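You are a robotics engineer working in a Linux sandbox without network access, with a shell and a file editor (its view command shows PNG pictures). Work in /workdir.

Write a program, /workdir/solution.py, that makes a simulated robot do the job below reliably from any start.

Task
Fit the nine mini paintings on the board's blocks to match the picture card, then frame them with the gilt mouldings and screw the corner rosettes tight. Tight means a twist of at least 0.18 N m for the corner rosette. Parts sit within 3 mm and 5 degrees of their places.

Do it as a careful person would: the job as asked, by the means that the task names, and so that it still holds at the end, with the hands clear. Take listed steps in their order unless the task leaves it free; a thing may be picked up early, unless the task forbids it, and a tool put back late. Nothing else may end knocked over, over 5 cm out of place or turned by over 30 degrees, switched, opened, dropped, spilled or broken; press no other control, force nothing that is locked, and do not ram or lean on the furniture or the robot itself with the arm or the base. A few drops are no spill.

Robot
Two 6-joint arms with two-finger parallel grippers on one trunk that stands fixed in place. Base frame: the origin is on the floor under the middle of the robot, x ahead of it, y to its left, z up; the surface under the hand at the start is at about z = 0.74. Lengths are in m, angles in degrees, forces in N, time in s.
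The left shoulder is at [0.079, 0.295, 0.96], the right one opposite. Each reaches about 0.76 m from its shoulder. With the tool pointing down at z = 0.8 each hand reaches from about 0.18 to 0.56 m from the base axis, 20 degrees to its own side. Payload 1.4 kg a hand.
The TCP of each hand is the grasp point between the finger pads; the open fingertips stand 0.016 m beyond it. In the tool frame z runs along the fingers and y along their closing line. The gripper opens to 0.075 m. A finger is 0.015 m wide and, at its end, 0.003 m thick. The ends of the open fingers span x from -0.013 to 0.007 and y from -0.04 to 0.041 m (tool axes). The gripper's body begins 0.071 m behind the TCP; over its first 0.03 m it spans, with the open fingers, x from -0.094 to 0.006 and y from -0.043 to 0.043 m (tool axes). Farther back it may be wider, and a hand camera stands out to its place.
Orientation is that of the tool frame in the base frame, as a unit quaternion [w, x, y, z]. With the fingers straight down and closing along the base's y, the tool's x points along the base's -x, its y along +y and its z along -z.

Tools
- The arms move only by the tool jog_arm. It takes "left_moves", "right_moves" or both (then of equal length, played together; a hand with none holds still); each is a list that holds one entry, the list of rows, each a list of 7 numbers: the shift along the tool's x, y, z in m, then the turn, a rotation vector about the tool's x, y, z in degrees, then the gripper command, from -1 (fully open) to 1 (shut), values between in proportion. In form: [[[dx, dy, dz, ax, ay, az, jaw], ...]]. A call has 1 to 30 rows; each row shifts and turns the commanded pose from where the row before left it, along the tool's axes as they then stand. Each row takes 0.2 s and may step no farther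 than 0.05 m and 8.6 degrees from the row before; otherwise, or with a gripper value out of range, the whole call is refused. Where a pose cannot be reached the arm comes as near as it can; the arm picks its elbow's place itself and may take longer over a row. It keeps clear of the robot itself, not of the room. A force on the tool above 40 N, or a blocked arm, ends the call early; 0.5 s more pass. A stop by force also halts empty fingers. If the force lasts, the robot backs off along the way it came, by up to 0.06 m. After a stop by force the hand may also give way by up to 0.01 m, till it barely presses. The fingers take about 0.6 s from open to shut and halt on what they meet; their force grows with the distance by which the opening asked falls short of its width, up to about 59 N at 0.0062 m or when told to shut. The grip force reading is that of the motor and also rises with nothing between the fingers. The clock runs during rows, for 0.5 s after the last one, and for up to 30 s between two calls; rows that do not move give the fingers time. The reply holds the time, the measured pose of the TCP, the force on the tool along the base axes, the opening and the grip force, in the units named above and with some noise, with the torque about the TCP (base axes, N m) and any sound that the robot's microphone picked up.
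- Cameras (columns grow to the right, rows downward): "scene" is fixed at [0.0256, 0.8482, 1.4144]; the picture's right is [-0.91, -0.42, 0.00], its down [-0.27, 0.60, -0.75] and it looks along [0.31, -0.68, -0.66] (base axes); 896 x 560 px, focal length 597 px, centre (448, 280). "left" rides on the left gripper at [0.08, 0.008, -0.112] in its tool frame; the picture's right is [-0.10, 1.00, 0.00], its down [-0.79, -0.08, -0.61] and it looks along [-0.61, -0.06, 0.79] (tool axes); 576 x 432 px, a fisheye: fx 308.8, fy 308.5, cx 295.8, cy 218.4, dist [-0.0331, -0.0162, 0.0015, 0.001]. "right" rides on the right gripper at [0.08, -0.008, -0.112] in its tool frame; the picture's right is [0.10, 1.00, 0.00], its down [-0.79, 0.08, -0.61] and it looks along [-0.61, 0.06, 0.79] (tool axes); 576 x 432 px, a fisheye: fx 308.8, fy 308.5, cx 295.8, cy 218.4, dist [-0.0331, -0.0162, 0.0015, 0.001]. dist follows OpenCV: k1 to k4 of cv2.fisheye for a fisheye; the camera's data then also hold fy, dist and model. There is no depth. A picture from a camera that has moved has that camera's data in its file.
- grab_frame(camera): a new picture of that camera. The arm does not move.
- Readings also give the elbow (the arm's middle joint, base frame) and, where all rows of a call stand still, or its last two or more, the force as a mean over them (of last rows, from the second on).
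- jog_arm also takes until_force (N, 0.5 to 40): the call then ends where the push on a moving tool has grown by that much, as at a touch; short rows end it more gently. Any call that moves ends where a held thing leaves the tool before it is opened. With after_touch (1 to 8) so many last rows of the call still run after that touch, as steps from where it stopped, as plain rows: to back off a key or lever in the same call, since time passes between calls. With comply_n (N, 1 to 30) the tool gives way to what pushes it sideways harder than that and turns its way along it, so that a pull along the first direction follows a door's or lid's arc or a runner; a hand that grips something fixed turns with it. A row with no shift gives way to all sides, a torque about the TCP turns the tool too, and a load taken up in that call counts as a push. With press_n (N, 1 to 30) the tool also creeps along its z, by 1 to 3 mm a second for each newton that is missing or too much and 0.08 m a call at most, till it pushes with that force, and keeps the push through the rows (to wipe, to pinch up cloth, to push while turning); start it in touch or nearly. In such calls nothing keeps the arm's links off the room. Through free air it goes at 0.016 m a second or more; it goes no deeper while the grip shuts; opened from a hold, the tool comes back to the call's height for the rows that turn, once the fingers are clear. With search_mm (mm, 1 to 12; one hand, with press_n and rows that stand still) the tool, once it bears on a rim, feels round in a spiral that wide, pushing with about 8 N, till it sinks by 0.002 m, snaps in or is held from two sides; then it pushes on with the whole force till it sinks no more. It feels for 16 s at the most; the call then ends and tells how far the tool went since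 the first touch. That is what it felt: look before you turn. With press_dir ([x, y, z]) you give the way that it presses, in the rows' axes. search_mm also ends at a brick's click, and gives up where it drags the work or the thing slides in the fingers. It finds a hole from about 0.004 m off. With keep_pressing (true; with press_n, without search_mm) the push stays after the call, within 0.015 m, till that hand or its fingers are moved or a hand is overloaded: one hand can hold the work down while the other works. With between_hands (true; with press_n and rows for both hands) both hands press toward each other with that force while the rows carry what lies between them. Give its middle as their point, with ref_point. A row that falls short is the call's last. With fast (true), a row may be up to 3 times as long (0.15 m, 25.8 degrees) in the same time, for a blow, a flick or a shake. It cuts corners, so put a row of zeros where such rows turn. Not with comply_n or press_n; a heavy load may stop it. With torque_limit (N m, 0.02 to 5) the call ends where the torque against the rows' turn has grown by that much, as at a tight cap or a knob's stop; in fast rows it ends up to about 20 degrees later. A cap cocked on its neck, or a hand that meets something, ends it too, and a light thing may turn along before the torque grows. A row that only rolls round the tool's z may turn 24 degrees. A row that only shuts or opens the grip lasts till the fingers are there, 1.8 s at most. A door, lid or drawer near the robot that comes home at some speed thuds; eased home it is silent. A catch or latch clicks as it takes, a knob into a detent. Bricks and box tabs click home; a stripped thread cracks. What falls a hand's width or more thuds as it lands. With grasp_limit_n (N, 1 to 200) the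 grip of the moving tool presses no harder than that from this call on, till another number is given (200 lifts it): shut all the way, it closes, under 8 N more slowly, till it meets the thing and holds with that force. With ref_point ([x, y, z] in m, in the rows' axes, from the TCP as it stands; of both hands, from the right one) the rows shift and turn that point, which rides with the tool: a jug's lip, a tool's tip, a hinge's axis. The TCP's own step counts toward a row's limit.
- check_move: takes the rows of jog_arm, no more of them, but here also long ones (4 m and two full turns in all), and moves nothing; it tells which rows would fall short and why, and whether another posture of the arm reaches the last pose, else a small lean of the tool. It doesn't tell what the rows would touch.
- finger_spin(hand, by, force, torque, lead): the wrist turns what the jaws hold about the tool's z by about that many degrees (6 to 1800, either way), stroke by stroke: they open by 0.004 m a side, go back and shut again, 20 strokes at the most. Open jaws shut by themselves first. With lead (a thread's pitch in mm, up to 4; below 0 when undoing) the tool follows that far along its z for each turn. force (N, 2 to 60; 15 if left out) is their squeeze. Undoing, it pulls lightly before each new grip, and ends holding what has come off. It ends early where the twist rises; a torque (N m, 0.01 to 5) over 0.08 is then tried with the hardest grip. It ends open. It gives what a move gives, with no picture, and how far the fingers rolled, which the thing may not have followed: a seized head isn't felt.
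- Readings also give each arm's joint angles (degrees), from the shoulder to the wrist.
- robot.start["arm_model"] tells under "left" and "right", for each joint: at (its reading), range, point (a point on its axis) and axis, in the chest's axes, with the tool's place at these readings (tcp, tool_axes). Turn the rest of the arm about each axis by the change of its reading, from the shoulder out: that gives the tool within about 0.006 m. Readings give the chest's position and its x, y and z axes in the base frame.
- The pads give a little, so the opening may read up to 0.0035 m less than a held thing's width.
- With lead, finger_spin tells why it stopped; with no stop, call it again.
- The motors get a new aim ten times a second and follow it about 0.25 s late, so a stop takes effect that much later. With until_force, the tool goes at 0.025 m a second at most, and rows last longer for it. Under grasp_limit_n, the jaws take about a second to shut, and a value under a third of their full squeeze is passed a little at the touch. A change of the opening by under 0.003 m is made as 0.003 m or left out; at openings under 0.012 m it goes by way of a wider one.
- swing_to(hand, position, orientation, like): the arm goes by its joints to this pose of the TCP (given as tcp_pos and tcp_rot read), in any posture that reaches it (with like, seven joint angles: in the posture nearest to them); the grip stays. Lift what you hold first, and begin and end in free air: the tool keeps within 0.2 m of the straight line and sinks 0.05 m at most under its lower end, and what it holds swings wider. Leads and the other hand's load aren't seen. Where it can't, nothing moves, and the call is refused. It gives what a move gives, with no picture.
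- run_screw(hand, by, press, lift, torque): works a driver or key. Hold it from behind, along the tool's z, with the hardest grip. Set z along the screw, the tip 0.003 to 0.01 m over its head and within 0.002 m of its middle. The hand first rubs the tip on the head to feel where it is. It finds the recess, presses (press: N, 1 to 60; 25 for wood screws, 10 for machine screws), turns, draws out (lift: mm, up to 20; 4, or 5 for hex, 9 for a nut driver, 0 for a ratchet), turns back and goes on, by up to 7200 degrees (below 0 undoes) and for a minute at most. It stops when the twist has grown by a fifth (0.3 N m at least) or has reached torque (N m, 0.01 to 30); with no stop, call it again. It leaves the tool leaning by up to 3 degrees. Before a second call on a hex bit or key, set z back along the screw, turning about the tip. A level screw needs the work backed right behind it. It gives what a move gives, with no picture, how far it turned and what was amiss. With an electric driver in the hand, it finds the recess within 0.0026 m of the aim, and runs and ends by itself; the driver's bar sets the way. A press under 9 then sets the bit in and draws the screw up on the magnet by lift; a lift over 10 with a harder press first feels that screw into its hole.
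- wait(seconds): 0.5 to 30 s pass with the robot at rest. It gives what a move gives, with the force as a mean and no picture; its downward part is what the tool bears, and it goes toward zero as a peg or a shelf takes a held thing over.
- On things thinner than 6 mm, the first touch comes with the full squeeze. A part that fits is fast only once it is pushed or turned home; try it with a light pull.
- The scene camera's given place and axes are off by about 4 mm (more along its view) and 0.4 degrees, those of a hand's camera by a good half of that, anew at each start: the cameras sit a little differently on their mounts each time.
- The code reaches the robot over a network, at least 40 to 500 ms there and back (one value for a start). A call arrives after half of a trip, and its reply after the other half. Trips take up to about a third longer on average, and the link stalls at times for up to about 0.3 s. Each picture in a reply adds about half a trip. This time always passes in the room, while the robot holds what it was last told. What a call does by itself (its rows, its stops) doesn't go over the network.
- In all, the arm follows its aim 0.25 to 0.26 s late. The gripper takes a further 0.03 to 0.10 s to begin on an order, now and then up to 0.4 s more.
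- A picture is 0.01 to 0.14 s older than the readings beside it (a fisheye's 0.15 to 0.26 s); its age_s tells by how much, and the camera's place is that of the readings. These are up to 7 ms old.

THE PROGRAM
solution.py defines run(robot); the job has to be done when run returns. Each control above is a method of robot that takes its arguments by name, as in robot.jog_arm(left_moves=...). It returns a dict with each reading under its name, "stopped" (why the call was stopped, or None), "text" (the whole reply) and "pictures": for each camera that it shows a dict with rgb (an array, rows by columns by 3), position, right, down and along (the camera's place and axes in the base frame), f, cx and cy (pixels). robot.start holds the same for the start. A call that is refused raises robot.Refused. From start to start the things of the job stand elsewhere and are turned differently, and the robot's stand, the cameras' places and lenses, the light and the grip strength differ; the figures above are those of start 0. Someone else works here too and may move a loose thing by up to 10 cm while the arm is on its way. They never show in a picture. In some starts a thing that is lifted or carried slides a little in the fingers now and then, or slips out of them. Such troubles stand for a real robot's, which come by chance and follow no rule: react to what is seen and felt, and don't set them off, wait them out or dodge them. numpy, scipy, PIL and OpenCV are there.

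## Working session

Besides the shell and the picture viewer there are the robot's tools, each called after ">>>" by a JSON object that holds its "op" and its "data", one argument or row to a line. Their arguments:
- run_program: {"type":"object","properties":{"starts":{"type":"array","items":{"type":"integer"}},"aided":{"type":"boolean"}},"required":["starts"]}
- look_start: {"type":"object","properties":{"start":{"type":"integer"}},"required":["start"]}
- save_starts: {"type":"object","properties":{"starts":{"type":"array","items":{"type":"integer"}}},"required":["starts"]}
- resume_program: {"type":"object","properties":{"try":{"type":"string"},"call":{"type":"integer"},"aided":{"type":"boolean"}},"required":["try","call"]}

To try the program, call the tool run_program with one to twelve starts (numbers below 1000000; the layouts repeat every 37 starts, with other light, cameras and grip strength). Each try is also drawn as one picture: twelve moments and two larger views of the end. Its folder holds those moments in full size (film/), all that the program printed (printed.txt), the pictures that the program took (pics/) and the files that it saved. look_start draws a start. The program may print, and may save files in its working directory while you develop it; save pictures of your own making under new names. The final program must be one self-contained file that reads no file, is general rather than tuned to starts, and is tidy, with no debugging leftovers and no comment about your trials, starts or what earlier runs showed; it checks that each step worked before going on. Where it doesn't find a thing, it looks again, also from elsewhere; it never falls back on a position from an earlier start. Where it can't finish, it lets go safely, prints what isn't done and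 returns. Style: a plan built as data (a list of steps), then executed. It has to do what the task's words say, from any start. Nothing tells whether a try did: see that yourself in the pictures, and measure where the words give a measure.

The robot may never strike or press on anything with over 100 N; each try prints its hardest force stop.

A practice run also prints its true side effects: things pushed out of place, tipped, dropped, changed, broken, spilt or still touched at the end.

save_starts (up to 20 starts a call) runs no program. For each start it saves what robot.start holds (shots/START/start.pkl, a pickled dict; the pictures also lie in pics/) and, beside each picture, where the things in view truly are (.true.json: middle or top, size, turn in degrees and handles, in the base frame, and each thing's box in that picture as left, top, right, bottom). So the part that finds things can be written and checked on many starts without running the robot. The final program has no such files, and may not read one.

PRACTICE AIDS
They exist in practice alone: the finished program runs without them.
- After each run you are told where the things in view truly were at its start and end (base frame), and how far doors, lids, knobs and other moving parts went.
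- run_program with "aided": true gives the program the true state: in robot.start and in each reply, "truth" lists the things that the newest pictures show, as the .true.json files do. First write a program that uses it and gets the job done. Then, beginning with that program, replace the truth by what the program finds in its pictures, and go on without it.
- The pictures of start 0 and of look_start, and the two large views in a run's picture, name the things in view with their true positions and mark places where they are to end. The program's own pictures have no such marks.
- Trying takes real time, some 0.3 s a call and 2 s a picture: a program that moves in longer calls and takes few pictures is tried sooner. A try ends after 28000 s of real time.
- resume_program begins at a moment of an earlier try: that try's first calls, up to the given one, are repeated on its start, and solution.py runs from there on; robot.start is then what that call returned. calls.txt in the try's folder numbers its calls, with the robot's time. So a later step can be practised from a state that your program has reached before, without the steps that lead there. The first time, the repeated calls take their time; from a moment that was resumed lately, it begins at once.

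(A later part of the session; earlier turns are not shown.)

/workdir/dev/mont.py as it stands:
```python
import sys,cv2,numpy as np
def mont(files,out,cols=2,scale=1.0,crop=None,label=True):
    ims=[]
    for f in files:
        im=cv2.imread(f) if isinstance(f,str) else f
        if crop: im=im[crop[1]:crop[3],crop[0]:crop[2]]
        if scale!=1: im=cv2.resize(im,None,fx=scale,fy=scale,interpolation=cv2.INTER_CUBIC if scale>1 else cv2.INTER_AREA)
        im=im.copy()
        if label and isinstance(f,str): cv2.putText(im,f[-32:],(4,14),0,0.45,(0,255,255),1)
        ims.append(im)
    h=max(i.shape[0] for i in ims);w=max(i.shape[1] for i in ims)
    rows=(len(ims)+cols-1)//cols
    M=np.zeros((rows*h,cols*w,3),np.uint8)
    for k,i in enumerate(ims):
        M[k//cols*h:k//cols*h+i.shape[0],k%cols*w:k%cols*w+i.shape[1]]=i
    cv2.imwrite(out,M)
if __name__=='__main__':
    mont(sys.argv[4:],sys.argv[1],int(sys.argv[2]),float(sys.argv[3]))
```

```bash
cd /workdir; cat dev/base.py dev/darm.py
```

```text
import numpy as np, cv2, pickle, time, os
from scipy.spatial.transform import Rotation as Rot
def q2R(q): return Rot.from_quat([q[1],q[2],q[3],q[0]]).as_matrix()
def R2q(R):
    q=Rot.from_matrix(R).as_quat(); return [float(q[3]),float(q[0]),float(q[1]),float(q[2])]
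D=np.diag([-1.,1,-1])
def rv(v): return Rot.from_rotvec(v).as_matrix()
def logR(R): return Rot.from_matrix(R).as_rotvec()
def Rz(a): return rv([0,0,np.radians(a)])
def Ry(a): return rv([0,np.radians(a),0])
def Rx(a): return rv([np.radians(a),0,0])
def down(yaw,tilt=0,side=0): return Rz(yaw)@Ry(-tilt)@Rx(side)@D
def TT(R=np.eye(3),p=(0,0,0)):
    T=np.eye(4);T[:3,:3]=R;T[:3,3]=p;return T
inv=np.linalg.inv
def tcp(r,h): return TT(q2R(r[h+'_tcp_rot']),r[h+'_tcp_pos'])
def camT(p):
    R=np.array([p['right'],p['down'],p['along']]).T
    u,_,v=np.linalg.svd(R); return TT(u@v,p['position'])
def proj(p,Xc):
    x,y,z=Xc[...,0],Xc[...,1],Xc[...,2]
    if p.get('model')=='fisheye':
        r=np.hypot(x,y)+1e-12;t=np.arctan2(r,z);k=p['dist'];t2=t*t
        s=t*(1+t2*(k[0]+t2*(k[1]+t2*(k[2]+t2*k[3]))))/r
        return np.stack([p['f']*x*s+p['cx'],p['fy']*y*s+p['cy']],-1)
    return np.stack([p['f']*x/z+p['cx'],p['f']*y/z+p['cy']],-1)
def xf(T,X): return np.asarray(X)@T[:3,:3].T+T[:3,3]
class Rec:
    def __init__(s,robot,verbose=False):
        s.robot=robot;s.log=[('start',{},robot.start)];s.last=robot.start;s.v=verbose
    def __getattr__(s,name):
        def f(**k):
            try: r=getattr(s.robot,name)(**k)
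            except s.robot.Refused as e:
                print('REFUSED',name,e); return None
            s.log.append((name,k,r))
            if 'left_tcp_pos' in r: s.last=r
            if r.get('stopped'): print('STOPPED',name,r['stopped'])
            return r
        return f
    def save(s): pickle.dump(s.log,open('log.pkl','wb'))
def ortho(p,Tcb,z,x0,x1,y0,y1,res):
    "Tcb: plane frame -> camera. image: right=+x, up=+y"
    xs=np.arange(x0,x1,res)+res/2;ys=np.arange(y1,y0,-res)-res/2
    X,Y=np.meshgrid(xs,ys);P=np.stack([X,Y,np.full_like(X,z)],-1)
    uv=proj(p,xf(Tcb,P)).astype(np.float32)
    return cv2.remap(p['rgb'],uv[...,0],uv[...,1],cv2.INTER_CUBIC)
def pics(L):
    out=[];last=L[0][2]
    for n,k,r in L:
        if 'left_tcp_pos' in r: last=r
        if n=='grab_frame': out.append((k['camera'],r['pictures'][k['camera']],last))
    return out
def save(f,im): cv2.imwrite(f,np.ascontiguousarray(im[...,::-1]))
np.set_printoptions(precision=2,suppress=True,linewidth=170)
GEO=np.array([.02,.264,-.06,.245,.074,.044,.1664])
SG={'left':-1,'right':1}
def qread(r,h):
    a=r[h+'_joint angles'];s=SG[h];return np.array([s*a[0],a[1],a[3],a[4],s*(a[5]-90),s*a[6]])
def qlike(q,h):
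    s=SG[h];return [float(v) for v in(s*q[0],q[1],0,q[2],q[3],90+s*q[4],s*q[5])]
def frames(q,h,G=GEO):
    T=TT(Rz(q[0]),[.06,-.3*SG[h],.96]);F=[T]
    for R,p in((Ry(q[1]),[G[0],0,0]),(Ry(q[2]),[0,0,G[1]]),(Ry(q[3]),[G[2],0,G[3]]),(Rx(q[4]),[0,0,G[4]]),(Rz(q[5]),[0,0,0]),(np.eye(3),[G[5],0,G[6]])):
        T=T@TT(R,p);F.append(T)
    return F
def fk(q,h,G=GEO): return frames(q,h,G)[-1]
def jac(q,h):
    F=frames(q,h);ax=np.array([F[i][:3,k] for i,k in enumerate((2,1,1,1,0,2))]);pt=np.array([f[:3,3] for f in F[:6]])
    return np.vstack([np.cross(ax,F[-1][:3,3]-pt).T,ax.T])
def ik(T,h,G=GEO):
    W=T[:3,3]-T[:3,:3]@[G[5],0,G[6]]-[.06,-.3*SG[h],.96]
    az=np.degrees(np.arctan2(W[1],W[0]));R=Rz(-az)@T[:3,:3]
    pit,side,roll=Rot.from_matrix(R).as_euler('YXZ',degrees=True);pit%=360
    r=np.hypot(W[0],W[1])-G[0]-G[4]*np.sin(np.radians(pit));z=W[2]-G[4]*np.cos(np.radians(pit))
    L2=np.hypot(G[2],G[3]);c=(r*r+z*z-G[1]**2-L2**2)/(2*G[1]*L2)
    if abs(c)>1: return None
    e=np.arccos(c);a1=np.degrees(np.arctan2(r,z)-np.arctan2(L2*np.sin(e),G[1]+L2*np.cos(e)));a2=np.degrees(e+np.arctan2(-G[2],G[3]))
    return np.array([az,a1,a2,pit-a1-a2,side,roll])
def qfine(r,h):
    q=qread(r,h);T=tcp(r,h);F=fk(q,h);J=jac(q,h)*np.radians(1)
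    e=np.r_[T[:3,3]-F[:3,3],logR(T[:3,:3]@F[:3,:3].T)];w=np.array([1e4]*3+[1e3]*3)
    return q+np.linalg.lstsq(np.vstack([J*w[:,None],np.eye(6)/.04]),np.r_[e*w,np.zeros(6)],rcond=None)[0]
import sys; sys.path.insert(0,'/workdir/dev')
from base import *
from scipy.optimize import least_squares
def camX(h):
    s=-SG[h];R=np.array([[-.0985*s,-.7872,-.6087],[.9951,-.078*s,-.061*s],[0,-.6117,.7911]]);u,_,v=np.linalg.svd(R)
    return TT(u@v,[.0795,.0077*s,-.1117])
def truefk(q,h,x):
    T=fk(q+x[:6],h);o=np.array([.06,-.3*SG[h],.96])
    R=rv(np.radians([x[9],x[10],0]));return TT(R,o-R@o+x[6:9]*1e-3)@T
def mount(h,x): return camX(h)@TT(rv(np.radians(x[14:17])))+np.c_[np.zeros((4,3)),np.r_[x[11:14]*1e-3,0]]
def calib(obs,h):
    sig=np.array([3]*6+[6]*3+[.5]*2+[2.5]*3+[.3]*3)
    def res(x):
        o=[x/sig]
        for q,Tt in obs:
            a=truefk(q,h,x);b=Tt@inv(mount(h,x));o.append(np.r_[(a[:3,3]-b[:3,3])*1e3/.7,np.degrees(logR(a[:3,:3]@b[:3,:3].T))/.2])
        return np.concatenate(o)
    s=least_squares(res,np.zeros(17),loss='soft_l1');return s.x
LAG=np.array([.13,.68,.45,.25,.35,.28])
class Arm:
    def __init__(s,R,h,x): s.R=R;s.h=h;s.x=x;s.jaw=-1;s.cmd=None
    def q(s): return qfine(s.R.last,s.h)
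    def pose(s): return truefk(s.q(),s.h,s.x)
    def cam(s): return s.pose()@mount(s.h,s.x)
    def ikq(s,T):
        x=s.x;o=np.array([.06,-.3*SG[s.h],.96]);R=rv(np.radians([x[9],x[10],0]))
        q=ik(inv(TT(R,o-R@o+x[6:9]*1e-3))@T,s.h);return None if q is None else q-x[:6]
    def swing(s,T):
        q=s.ikq(T);C=fk(q,s.h)
        r=s.R.swing_to(hand=s.h,position=C[:3,3].tolist(),orientation=R2q(C[:3,:3]))
        if r: s.cmd=C
        return r
    def rows(s,Cs,jaws=None,**k):
        rows=[];c=s.cmd
        for i,C in enumerate(Cs):
            E=inv(c)@C;rows.append([*map(float,E[:3,3]),*map(float,np.degrees(logR(E[:3,:3]))),float(s.jaw if jaws is None else jaws[i])]);c=C
        r=s.R.jog_arm(**{s.h+'_moves':[rows]},**k)
        if r: s.cmd=c
        return r
    def line(s,T,step=.02,lead=True,**k):
        q0=s.q();A=truefk(q0,s.h,s.x);w=logR(T[:3,:3]@A[:3,:3].T)
        n=int(max(np.linalg.norm(T[:3,3]-A[:3,3])/step,np.degrees(np.linalg.norm(w))/7))+1
        Cs=[];qp=q0
        for t in np.arange(1,n+1)/n:
            q=s.ikq(TT(rv(w*t)@A[:3,:3],A[:3,3]*(1-t)+T[:3,3]*t))
            Cs.append(fk(q+lead*LAG*np.clip((q-q0)/.15,-1,1),s.h))
        return s.rows(Cs,**k)
    def settle(s,T,n=3):
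        qt=s.ikq(T)
        for i in range(n):
            e=qt-s.q();s.rows([fk(qt+LAG*np.clip(e/.1,-1,1),s.h)])
    def grip(s,w,**k):
        s.jaw=1-2*w/.075;return s.rows([s.cmd]*2,**k)
    def show(s,tag,T=None):
        r=s.R.last;h=s.h;P=s.pose();d=s.cmd[:3,3]-np.array(r[h+'_tcp_pos'])
        if T is None: T=TT(D)
        print(tag,r['clock'],'err',((P[:3,3]-T[:3,3])*1e3).round(1),np.degrees(logR(P[:3,:3]@T[:3,:3].T)).round(1),'lag',(d*1e3).round(1),'F',r[h+'_wrist_force'],'w',r[h+'_gripper_width'],r[h+'_gripper_force'],r['stopped'] or '',[ (k,v) for k,v in r.items() if k not in s.R.log[0][2] and 'mean' not in k and 'allow' not in k] or '')
if __name__=='__main__':
    L=pickle.load(open('runs/005_start0/log.pkl','rb'));P=pics(L);Ts=pickle.load(open('tmp/Ts5.pkl','rb'));B=TT(p=[.38,.09,.7431]);X={}
    for hand in SG:
        X[hand]=calib([(qfine(r,h),B@inv(T)) for (h,p,r),T in zip(P,Ts) if h==hand],hand);print(X[hand])
        print(np.mean([inv(tcp(r,h))@camT(p) for h,p,r in P if h==hand],0)[:3]*1e3)
    pickle.dump(X,open('tmp/cal0.pkl','wb'))
```

```bash
cd /workdir; cat dev/bfit.py; cat runs/009_start0/calls.txt | tail -25; cat dev/layouts.py
```

```text
import sys; sys.path.insert(0,'/workdir/dev')
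from base import *
from scipy.optimize import least_squares
from scipy.ndimage import map_coordinates
G0=dict(pitch=.068,blk=.0148,zb=.019,mat=.102,zm=.013,half=.127,zt=.010)
def sq_pts(cx,cy,h,n,m=.8):
    t=np.linspace(-m,m,n)*h
    P=[];N=[]
    for nx,ny in((1,0),(0,1),(-1,0),(0,-1)):
        P.append(np.stack([cx+nx*h-ny*t,cy+ny*h+nx*t],1));N.append(np.tile([nx,ny,0.],(n,1)))
    return np.vstack(P),np.vstack(N)
def model(g):
    P=[];N=[];K=[]
    for i in(-1,0,1):
        for j in(-1,0,1):
            p,n=sq_pts(i*g['pitch'],j*g['pitch'],g['blk'],7,.75)
            for k,z in((0,g['zb']),(1,g['zm'])):
                P.append(np.c_[p,np.full(len(p),z)]);N.append(n);K+= [k]*len(p)
    p,n=sq_pts(0,0,g['mat'],40,.97)
    for k,z in((2,g['zm']),(3,g['zt'])): P.append(np.c_[p,np.full(len(p),z)]);N.append(n);K+=[k]*len(p)
    p,n=sq_pts(0,0,g['half'],40,.85)
    for k,z in((4,g['zt']),(5,0)): P.append(np.c_[p,np.full(len(p),z)]);N.append(n);K+=[k]*len(p)
    return np.vstack(P),np.vstack(N),np.array(K)
def feats(p):
    a=cv2.GaussianBlur(p['rgb'].astype(np.float32),(0,0),.7)
    return a
def measure(p,F,mask,T,g,rng):
    P,N,K=model(g)
    c=inv(T)[:3,3]; facing=((c-P)*N).sum(1)>0
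    ok=np.where(K%2==0,~facing,facing)
    uv=proj(p,xf(T,P));tg=proj(p,xf(T,P+np.cross([0,0,1],N)*1e-4))-uv;nn=proj(p,xf(T,P+N*1e-4))-uv
    n=np.c_[tg[:,1],-tg[:,0]];n/=np.linalg.norm(n,axis=1)[:,None];n*=np.sign((n*nn).sum(1))[:,None]
    s=np.arange(-rng-2,rng+2.01,.5)
    S=uv[:,None]+n[:,None]*s[None,:,None]
    sm=lambda im,bv=0:cv2.remap(im,S[...,0].astype(np.float32),S[...,1].astype(np.float32),cv2.INTER_LINEAR,borderValue=bv)
    V=sm(F); ok&=sm(mask)[:,len(s)//2-4:len(s)//2+5].min(1)>.99
    f=np.where((K<4)[:,None],V[...,0]-.3*V[...,2],V[...,0]-V[...,2])*np.where((K==2)|(K==3),1,-1)[:,None]
    d=f[:,4:]-f[:,:-4];s2=s[2:-2]
    d=d*(sm(mask)[:,2:-2]>.99)
    i=np.argmax((d*(1-.3*(s2/rng)**2))[:,1:-1],1)+1;a=np.arange(len(i))
    den=d[a,i-1]-2*d[a,i]+d[a,i+1]
    off=s2[i]+.5*np.clip(.5*(d[a,i-1]-d[a,i+1])/np.minimum(den,-1e-6),-1,1)
    ok&=(d[a,i]>10)&(abs(off)<rng)
    return np.where(ok)[0],(uv+n*off[:,None])[ok],n[ok],K[ok]
def upd(T,x): return TT(rv(x[:3]),x[3:6])@T
def fit(p,mask,T,g,ranges=(14,14,9,6,3,2)):
    F=feats(p);P=model(g)[0]
    for rng in ranges:
        idx,q,n,K=measure(p,F,mask,T,g,rng)
        if len(idx)<30: return None
        w=np.where(K==0,1,.5)
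        r=least_squares(lambda x:((proj(p,xf(upd(T,x),P[idx]))-q)*n).sum(1)*w,np.zeros(6),loss='cauchy',f_scale=rng/6,x_scale=[1,1,1,.2,.2,.2],max_nfev=12)
        T=upd(T,r.x)
    return T,(idx,q,n,K),r.fun/w
def coarse(p,mask,T,g):
    res=.002
    im=ortho(p,T,g['zb'],-.17,.17,-.17,.17,res).astype(np.float32)
    m=ortho(dict(p,rgb=mask),T,g['zb'],-.17,.17,-.17,.17,res)>.9
    w=np.clip(((im[...,0]-im[...,2])/(im[...,0]+im[...,2]+10)-.22)*8,-1,1)*m
    xs=np.arange(-.126,.127,res);X,Y=np.meshgrid(xs,xs)
    best=None
    for sc in(.92,1,1.08):
      for a in(-6,-3,0,3,6):
        c,s=np.cos(np.radians(a)),np.sin(np.radians(a));U=(c*X-s*Y)/sc;V=(-s*X-c*Y)/sc
        fr=lambda u:abs((u+g['pitch']/2)%g['pitch']-g['pitch']/2)<g['blk']
        t=np.where(np.maximum(abs(U),abs(V))>g['mat'],.5,np.where(fr(U)&fr(V),2,-.6)).astype(np.float32)
        r=cv2.matchTemplate(w.astype(np.float32),t,cv2.TM_CCORR);_,v,_,l=cv2.minMaxLoc(r)
        if best is None or v>best[0]: best=(v,a,sc,l)
    v,a,sc,l=best
    B=TT(Rz(a),[-.17+(l[0]+63.5)*res,.17-(l[1]+63.5)*res,0])
    T=T@B;T[:3,3]/=sc
    return T
def masks(P):
    M={}
    for h in('left','right'):
        st=np.array([p['rgb'].max(2) for hh,p,r in P if hh==h])
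        m=(np.percentile(st,90,axis=0)>95).astype(np.uint8)
        M[h]=cv2.erode(cv2.morphologyEx(m,cv2.MORPH_OPEN,np.ones((9,9))),np.ones((9,9))).astype(np.float32)
    return M
if __name__=='__main__':
    P=pics(pickle.load(open('runs/005_start0/log.pkl','rb')));M=masks(P)
    pickle.dump(M,open('tmp/masks0.pkl','wb'))
    g=dict(G0);B=TT(p=[.38,.09,.74]);Ts=[coarse(p,M[h],inv(camT(p))@B,g) for h,p,r in P]
    keys=['pitch','blk','zb','mat','zm','zt']
    for it in range(4):
        fs=[fit(p,M[h],T,g,(14,14,9,6,4,3) if it==0 else (4,3,2)) for (h,p,r),T in zip(P,Ts)]
        Ts=[f[0] if f else T for f,T in zip(fs,Ts)]
        good=[i for i,f in enumerate(fs) if f and len(f[2])>150]
        # Schur GN on geometry
        for sub in range(3):
            A=0;b=0
            for i in good:
                h,p,r=P[i];idx,q,n,K=fs[i][1]
                def res(x):
                    gg=dict(g);gg.update({k:g[k]+x[6+j] for j,k in enumerate(keys)})
                    return ((proj(p,xf(upd(Ts[i],x),model(gg)[0][idx]))-q)*n).sum(1)
                r0=res(np.zeros(12));J=np.array([(res(np.eye(12)[k]*1e-6)-r0)/1e-6 for k in range(12)]).T
                w=1/(1+(r0/.5)**2);H=J.T@(J*w[:,None]);gr=J.T@(w*r0)
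                S=np.linalg.solve(H[:6,:6],np.c_[H[:6,6:],gr[:6]])
                A=A+H[6:,6:]-H[6:,:6]@S[:,:6];b=b+gr[6:]-H[6:,:6]@S[:,6];fs[i]=fs[i][:3]+(S,)
            dx=-np.linalg.solve(A,b)
            for j,k in enumerate(keys): g[k]+=dx[j]
            for i in good: S=fs[i][3];Ts[i]=upd(Ts[i],-S[:,6]-S[:,:6]@dx)
        print({k:round(v*1e3,2) for k,v in g.items()},len(good),np.median([np.median(abs(fs[i][2])) for i in good]))
    K=np.concatenate([fs[i][1][3] for i in good]);r=np.concatenate([fs[i][2] for i in good])
    for k in range(6): print(k,(K==k).sum(),np.median(r[K==k]).round(2),np.median(abs(r[K==k])).round(2))
    print([len(f[2]) if f else 0 for f in fs])
    pickle.dump((g,Ts,good),open('tmp/fit5.pkl','wb'))
46 39.2 s grab_frame
47 40.7 s swing_to
48 40.8 s grab_frame
49 42.6 s swing_to
50 43.0 s grab_frame
51 44.7 s swing_to
52 44.8 s grab_frame
53 45.9 s swing_to
54 46.1 s grab_frame
55 47.5 s swing_to
56 47.6 s grab_frame
57 48.8 s swing_to
58 48.9 s grab_frame
59 50.4 s swing_to
60 51.9 s swing_to
61 52.9 s jog_arm
62 53.8 s jog_arm
63 54.6 s jog_arm
64 55.5 s jog_arm
65 55.8 s grab_frame
66 56.7 s jog_arm
67 57.5 s jog_arm
68 58.4 s jog_arm
69 59.2 s jog_arm
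70 59.4 s grab_frame
import json,glob,numpy as np,pickle
import cv2
W=1200;H=520
ims=[]
allp={}
for s in range(37):
    th={}
    for c in ('scene','left','right'):
        for t in json.load(open(f'shots/{s}/pics/000_{c}.true.json'))['things']:
            th[(t['name'],tuple(t['centre']))]=t
    names={}
    for (n,c),t in th.items(): names.setdefault(n,[]).append(t); allp.setdefault(n,[]).append(t['centre']+[t['yaw']])
    d=pickle.load(open(f'shots/{s}/start.pkl','rb'))
    b=names['mounting board'][0]
    print(s,{n[:6]:len(v) for n,v in names.items()},b['centre'],b['yaw'],'mould',[(round(t['centre'][0],2),round(t['centre'][1],2),int(t['yaw'])) for t in names.get('gilt moulding',[])], d['chest position'])
    im=np.full((H,W,3),255,np.uint8)
    P=lambda x,y:(int(600-y*800),int(620-x*800))
    for (n,c),t in th.items():
        a=np.radians(t['yaw']);R=np.array([[np.cos(a),-np.sin(a)],[np.sin(a),np.cos(a)]])
        q=np.array([[1,1],[1,-1],[-1,-1],[-1,1]])*np.array(t['size'][:2])/2@R.T+np.array(c[:2])
        cv2.polylines(im,[np.array([P(*p) for p in q])],True,(0,0,0),2)
    for y in (.3,-.3): cv2.circle(im,P(.12,y),8,(0,0,255),-1)
    cv2.putText(im,str(s),(10,50),0,1.5,(0,0,255),2)
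    cv2.rectangle(im,(0,0),(W-1,H-1),(255,0,0),2)
    ims.append(im)
from mont import mont
mont(ims,'tmp/lay.png',4,0.4)
for n,v in allp.items():
    v=np.array(v);print(n,v.min(0),v.max(0))
```

View /workdir/start0/pics/000_scene.png

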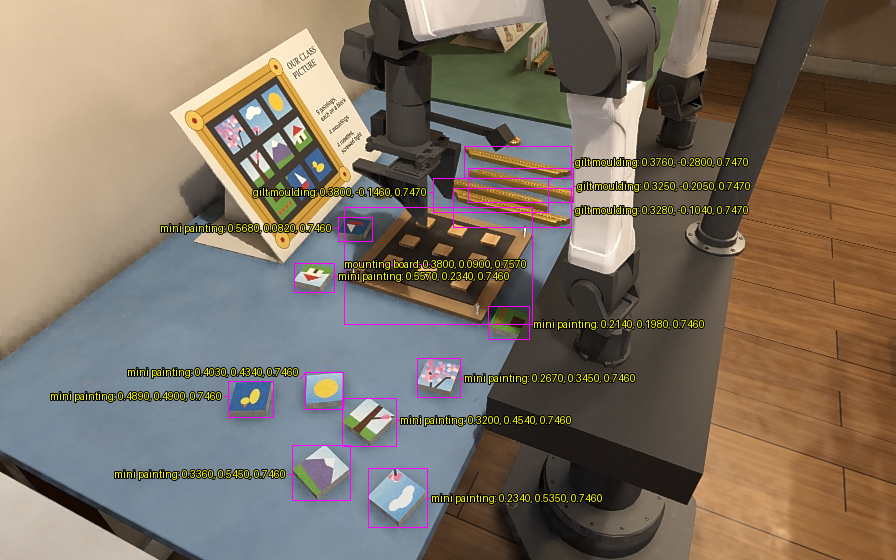

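View /workdir/tmp/lay.png

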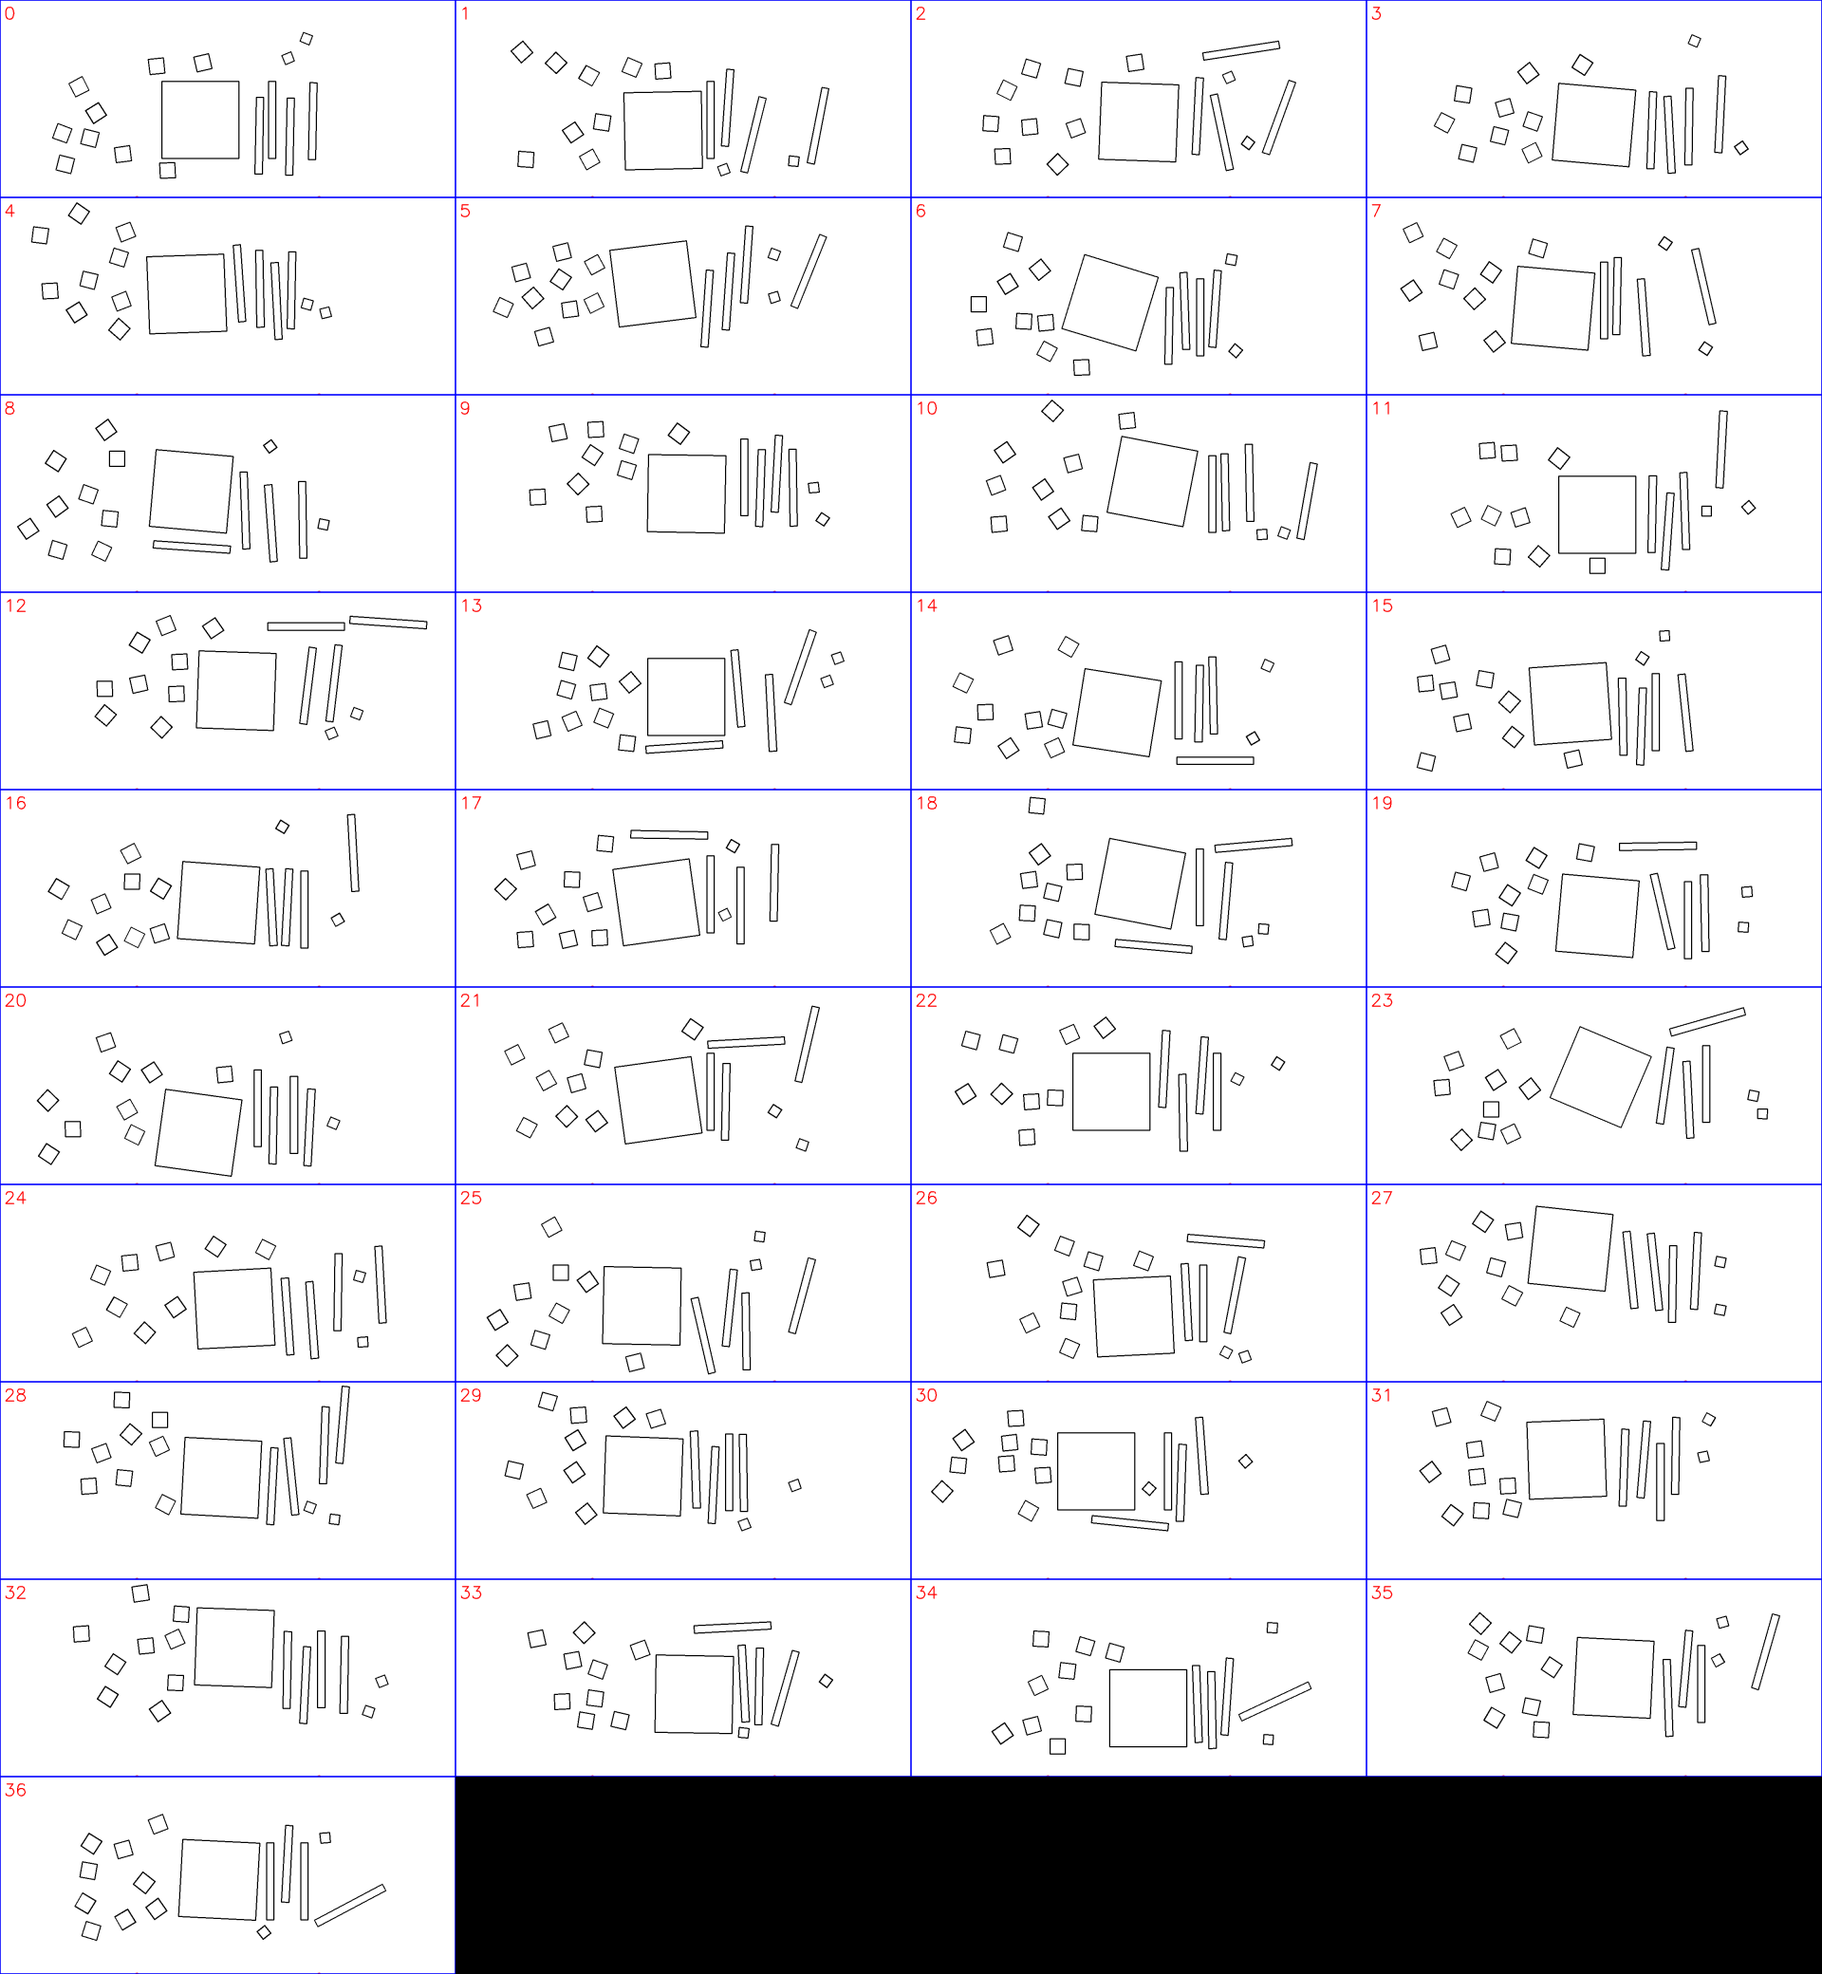

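```bash
cd /workdir; ls runs/009_start0 runs/009_start0/pics runs/010_start0; cat runs/009_start0/printed.txt | cut -c1-260; cat runs/010_start0/printed.txt | cut -c1-400; cat shots/0/pics/000_scene.true.json | head -c 2500
```

```text
runs/009_start0:
calls.txt
film
film.png
log.pkl
pics
printed.txt
solution.py

runs/009_start0/pics:
033_right.json
033_right.png
037_right.json
037_right.png
042_right.json
042_right.png
044_right.json
044_right.png
049_right.json
049_right.png
051_right.json
051_right.png
054_left.json
054_left.png
057_left.json
057_left.png
059_left.json
059_left.png
062_left.json
062_left.png
065_left.json
065_left.png
067_left.json
067_left.png
070_left.json
070_left.png
078_right.json
078_right.png
084_right.json
084_right.png

runs/010_start0:
calls.txt
film
film.png
log.pkl
pics
printed.txt
solution.py
gem [ 414.   -377.63  752.  ] in tool [-7.91 -0.11 24.59]
down 29.7 err [-2.6 -0.3  2.6] [-0.1  0.6  0. ] lag [ 1.5  2.4 -7.2] F [-2.0, 0.5, 0.4] w 0.048 0.0  
gem [ 414.46 -378.01  752.  ] in tool [-3.15 -0.07  6.57]
touch 30.9 err [-2.6 -0.5  2.3] [-0.2  0.6  0. ] lag [ -1.7   2.5 -16. ] F [-0.6, 0.7, 6.4] w 0.048 0.2  
gem [ 414.39 -378.27  752.  ] in tool [-3.   -0.1   6.31]
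down 32.8 err [-2.6 -0.9  2.6] [-0.2  0.6 -0. ] lag [ 0.4  2.7 -7.5] F [0.3, -0.7, 4.0] w 0.048 0.2  
shut 34.5 err [-2.2 -2.   2.2] [-0.4  0.5  0. ] lag [-0.1  3.8 -7. ] F [-0.7, -1.1, 3.6] w 0.0306 59.1  
gem [ 414.55 -379.2   752.  ] in tool [-2.75  0.46  6.21]
REFUSED swing_to it found no way there; nothing moved
REFUSED swing_to it found no way there; nothing moved
over 55.5 err [0.  0.1 5.1] [ 0.1  0.2 -0. ] lag [ 0.6  1.3 -0.7] F [0.2, -0.5, -0.3] w 0.03 56.5  
z 0 56.7 err [ 0.9 -0.1  0.9] [-0.2 -0.2  0.1] lag [-3.2 -3.1 -6. ] F [-0.8, -1.2, 0.4] w 0.03 56.8  
z -0.004 57.5 err [-0.3 -1.  -2.7] [-0.3  0.3  0. ] lag [-3.  -1.5 -6.4] F [-0.9, -0.3, 2.9] w 0.03 57.3  
z -0.008 58.4 err [-0.3 -0.9 -2.9] [-0.3  0.3  0. ] lag [ -2.5  -2.  -10.3] F [-0.5, -0.2, 3.8] w 0.03 56.3  
z -0.014 59.2 err [ 0.1 -1.4 -3.2] [-0.3  0.3  0. ] lag [ -2.9  -1.6 -16. ] F [0.4, -0.6, 8.4] w 0.03 57.4  
ease 60.6 err [ 0.2 -0.1  0.3] [-0. -0. -0.] lag [-0.2  0.1 -0.3] F [0.9, 0.1, 6.5] w 0.03 55.7  
STOPPED finger_spin the grip shut on nothing
spin 85.7 err [-3.2  3.7 -5.9] [-0.1  1.4 79.8] lag [2.1 0.4 8.7] F [-0.7, -0.3, 0.7] w 0.0051 18.6 the grip shut on nothing [('fingers rolled', 100.0), ('strokes', 2)]
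['clock: 85.7', 'fingers rolled: 100.0', 'strokes: 2', 'stopped: the grip shut on nothing'] [0.0, 0.0, 0.02]
[0.38, 0.09, 0.757] -90.0
spin 105.0 err [  0.5  -1.2 -10.1] [ -1.5  -0.5 -99. ] lag [-2.5 -0.6 12. ] F [0.0, 0.5, 0.3] w 0.0123 0.0  [('fingers rolled', 360.0), ('strokes', 3)]
['clock: 105.0', 'fingers rolled: 360.0', 'strokes: 3'] [0.01, 0.04, 0.0]
[0.379, 0.091, 0.757] -91.0
spin 140.3 err [ -1.8   2.1 -11.1] [ -1.9  -0.6 -97.4] lag [-0.3 -3.8 12.8] F [0.7, 0.4, -0.8] w 0.0324 0.0  [('fingers rolled', 360.0), ('strokes', 3)]
['clock: 140.3', 'fingers rolled: 360.0', 'strokes: 3'] [0.02, 0.01, 0.03]
[0.376, 0.093, 0.757] -92.0
STOPPED finger_spin the jaws are shut, and hold nothing
spin 144.1 err [ -1.8  -0.7 -11. ] [ -1.9  -1.  -97.7] lag [-0.2 -1.  12.8] F [-0.2, 0.2, -0.2] w 0.0 3.5 the jaws are shut, and hold nothing [('fingers rolled', 0.0), ('strokes', 0)]
['clock: 144.1', 'fingers rolled: 0.0', 'strokes: 0', 'stopped: the jaws are shut, and hold nothing'] [-0.02, -0.01, -0.01]
[0.376, 0.093, 0.757] -92.0
STOPPED finger_spin the jaws are shut, and hold nothing
spin 146.4 err [ -1.8  -0.6 -11. ] [ -1.9  -1.  -97.7] lag [-0.2 -1.  12.8] F [-0.4, -0.7, -0.4] w 0.0 3.5 the jaws are shut, and hold nothing [('fingers rolled', 0.0), ('strokes', 0)]
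['clock: 146.4', 'fingers rolled: 0.0', 'strokes: 0', 'stopped: the jaws are shut, and hold nothing'] [0.02, -0.02, -0.02]
[0.376, 0.093, 0.757] -92.0
STOPPED finger_spin the jaws are shut, and hold nothing
spin 148.7 err [ -1.8  -0.5 -10.9] [ -1.9  -1.  -97.7] lag [-0.3 -1.1 12.7] F [0.4, 0.6, -0.7] w 0.0 3.3 the jaws are shut, and hold nothing [('fingers rolled', 0.0), ('strokes', 0)]
['clock: 148.7', 'fingers rolled: 0.0', 'strokes: 0', 'stopped: the jaws are shut, and hold nothing'] [-0.07, 0.01, -0.01]
[0.376, 0.093, 0.757] -92.0
STOPPED finger_spin the jaws are shut, and hold nothing
spin 151.0 err [ -1.8  -0.5 -10.9] [ -1.9  -1.  -97.7] lag [-0.3 -1.1 12.7] F [0.2, -0.4, -0.6] w 0.0 3.3 the jaws are shut, and hold nothing [('fingers rolled', 0.0), ('strokes', 0)]
['clock: 151.0', 'fingers rolled: 0.0', 'strokes: 0', 'stopped: the jaws are shut, and hold nothing'] [-0.01, -0.01, 0.04]
[0.376, 0.093, 0.757] -92.0
{"time_s": 0.0, "things": [{"name": "mounting board", "centre": [0.38, 0.09, 0.757], "size": [0.254, 0.254, 0.034], "yaw": -90.0, "tilt": 0, "foot_top_z": [0.74, 0.773], "box": [344, 207, 532, 324]}, {"name": "mini painting", "centre": [0.267, 0.345, 0.746], "size": [0.05, 0.05, 0.012], "yaw": -172.0, "tilt": 0, "foot_top_z": [0.74, 0.752], "box": [417, 358, 460, 397]}, {"name": "mini painting", "centre": [0.234, 0.535, 0.746], "size": [0.05, 0.05, 0.012], "yaw": 76.0, "tilt": 0, "foot_top_z": [0.74, 0.752], "box": [368, 468, 427, 527]}, {"name": "mini painting", "centre": [0.403, 0.434, 0.746], "size": [0.05, 0.05, 0.012], "yaw": 32.0, "tilt": 0, "foot_top_z": [0.74, 0.752], "box": [305, 372, 343, 409]}, {"name": "mini painting", "centre": [0.32, 0.454, 0.746], "size": [0.05, 0.05, 0.012], "yaw": 166.0, "tilt": 0, "foot_top_z": [0.74, 0.752], "box": [342,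 398, 396, 446]}, {"name": "mini painting", "centre": [0.336, 0.545, 0.746], "size": [0.05, 0.05, 0.012], "yaw": 160.0, "tilt": 0, "foot_top_z": [0.74, 0.752], "box": [292, 445, 350, 500]}, {"name": "mini painting", "centre": [0.557, 0.234, 0.746], "size": [0.05, 0.05, 0.012], "yaw": 6.0, "tilt": 0, "foot_top_z": [0.74, 0.752], "box": [294, 263, 334, 292]}, {"name": "mini painting", "centre": [0.214, 0.198, 0.746], "size": [0.05, 0.05, 0.012], "yaw": 92.0, "tilt": 0, "foot_top_z": [0.74, 0.752], "box": [488, 306, 529, 339]}, {"name": "mini painting", "centre": [0.568, 0.082, 0.746], "size": [0.05, 0.05, 0.012], "yaw": 13.0, "tilt": 0, "foot_top_z": [0.74, 0.752], "box": [338, 217, 372, 241]}, {"name": "mini painting", "centre": [0.489, 0.49, 0.746], "size": [0.05, 0.05, 0.012], "yaw": -63.0, "tilt": 0, "foot_top_z": [0.74, 0.752], "box": [228, 381, 273, 417]}, {"name": "gilt moulding", "centre": [0.328, -0.104, 0.747], "size": [0.253, 0.024, 0.014], "yaw": -1.0, "tilt": 0, "foot_top_z": [0.74, 0.754], "box": [453, 188, 571, 227]}, {"name": "gilt moulding", "centre": [0.38, -0.146, 0.747], "size": [0.253, 0.024, 0.014], "yaw": -180.0, "tilt": 0, "foot_top_z": [0.74, 0.754], "box": [433, 178, 548, 212]}, {"name": "gilt moulding", "centre": [0.325, -0.205, 0.747], "size": [0.253, 0.024, 0.014], "yaw": 179.0, "tilt": 0, "foot_top_z": [0.74, 0.754], "box": [468, 168, 573, 202]}, {"name": "gilt moulding", "centre": [0.376, -0.28, 0.747], "size": [0.253, 0.024, 0.014], "yaw": -1.0, "tilt": 0, "foot_top_z": [0.74, 0.754], "box": [464, 146, 571, 178]}, {"name": "corner rosette", "centre": [0.648, -0.259, 0.746], "
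```

```bash
cd /workdir; python3 dev/mont.py tmp/m.png 2 1.5 runs/009_start0/pics/078_right.png runs/009_start0/pics/084_right.png runs/009_start0/pics/062_left.png runs/009_start0/pics/067_left.png; cat runs/009_start0/solution.py | tail -40
```

```text
    t=min((t for t in r['truth'] if t['name']==name),key=lambda t:np.linalg.norm(np.array(t['centre'][:2])-near[:2]));print('   truth',t['centre'],t['yaw'],t['tilt'],t['foot_top_z'],'board',r['truth'][0]['centre'],r['truth'][0]['yaw'])
def run(robot):
    R=Rec(robot);X=pickle.load(open('/workdir/tmp/cal0.pkl','rb'));a=Arm(R,'left',X['left']);b=Arm(R,'right',X['right'])
    try: go(R,a,b)
    finally: R.save()
def inspect(R,b,c,axis,N,cone=.6):
    rng=np.random.default_rng(0);n=0
    for i in range(9000):
        d=axis+rng.normal(size=3)*.45;d/=np.linalg.norm(d)
        if d@axis<cone: continue
        z=-d;x=np.cross(rng.normal(size=3),z);x/=np.linalg.norm(x);C=TT(np.c_[x,np.cross(z,x),z]@Rx(-15),c+d*.185)
        Tb=C@inv(camX(b.h));q=b.ikq(Tb)
        if q is None or abs(q[3])>80 or abs(q[4])>80 or abs(q[5])>110 or Tb[2,3]<.9 or q[2]>150 or abs(q[0])>90: continue
        if b.swing(Tb): R.grab_frame(camera=b.h);n+=1
        if n==N: break
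def gem(R,b,p,z):
    pic=R.grab_frame(camera=b.h)['pictures'][b.h]
    im=ortho(pic,inv(b.cam()),z,p[0]-.02,p[0]+.02,p[1]-.02,p[1]+.02,.00025).astype(float)
    w=(im[...,0]>1.7*im[...,1]+5);ys,xs=np.nonzero(w)
    g=np.array([p[0]-.02+(xs.mean()+.5)*.00025,p[1]+.02-(ys.mean()+.5)*.00025,z]);print('gem',g*1e3,'in tool',xf(inv(b.pose()),g)*1e3);return g
def go(R,a,b):
    b.jaw=-.3
    def pose(p,yaw,tilt,z): 
        Rm=down(yaw,tilt);return TT(Rm,np.array([p[0],p[1],z])-Rm@[0,0,.012])
    p=np.array([.4075,-.3777]);G=lambda z:pose(p,0,0,.744+z)
    b.swing(G(.05));b.grip(.048);b.settle(G(.02),1);p=gem(R,b,p,.752)
    b.line(G(.0),.01);b.settle(G(0),2);b.show('down',G(0));gem(R,b,p,.752)
    b.line(G(-.008),.01);b.show('touch',G(0));gem(R,b,p,.752);b.line(G(0));b.settle(G(0),1);b.show('down',G(0))
    b.grip(0);b.show('shut',G(0));g=xf(inv(b.pose()),gem(R,b,p,.752))
    b.line(G(.08));R.grab_frame(camera='right')
    T=TT(Rz(60)@Ry(-85)@D,[.36,-.06,1.0]);b.swing(T)
    inspect(R,a,xf(T,[0,0,.018]),T[:3,2],3,.6)
    inspect(R,a,xf(T,[0,0,.0]),T[:3,1],2,.9)
    inspect(R,a,xf(T,[0,0,.0]),-T[:3,0],2,.9)
    a.swing(TT(D,[.3,.35,.95]))
    p=np.array([.38-.1145,.09-.1145]);G=lambda z:TT(down(50),np.r_[p,.7735+.012+z]-down(50)@g)
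    b.swing(G(.04));b.line(G(.005));b.settle(G(.005));b.show('over',G(0));R.grab_frame(camera='right')
    for z in(0,-.004,-.008,-.014):
        b.line(G(z),.05);b.show(f'z {z}',G(0))
    R.grab_frame(camera='right')
```

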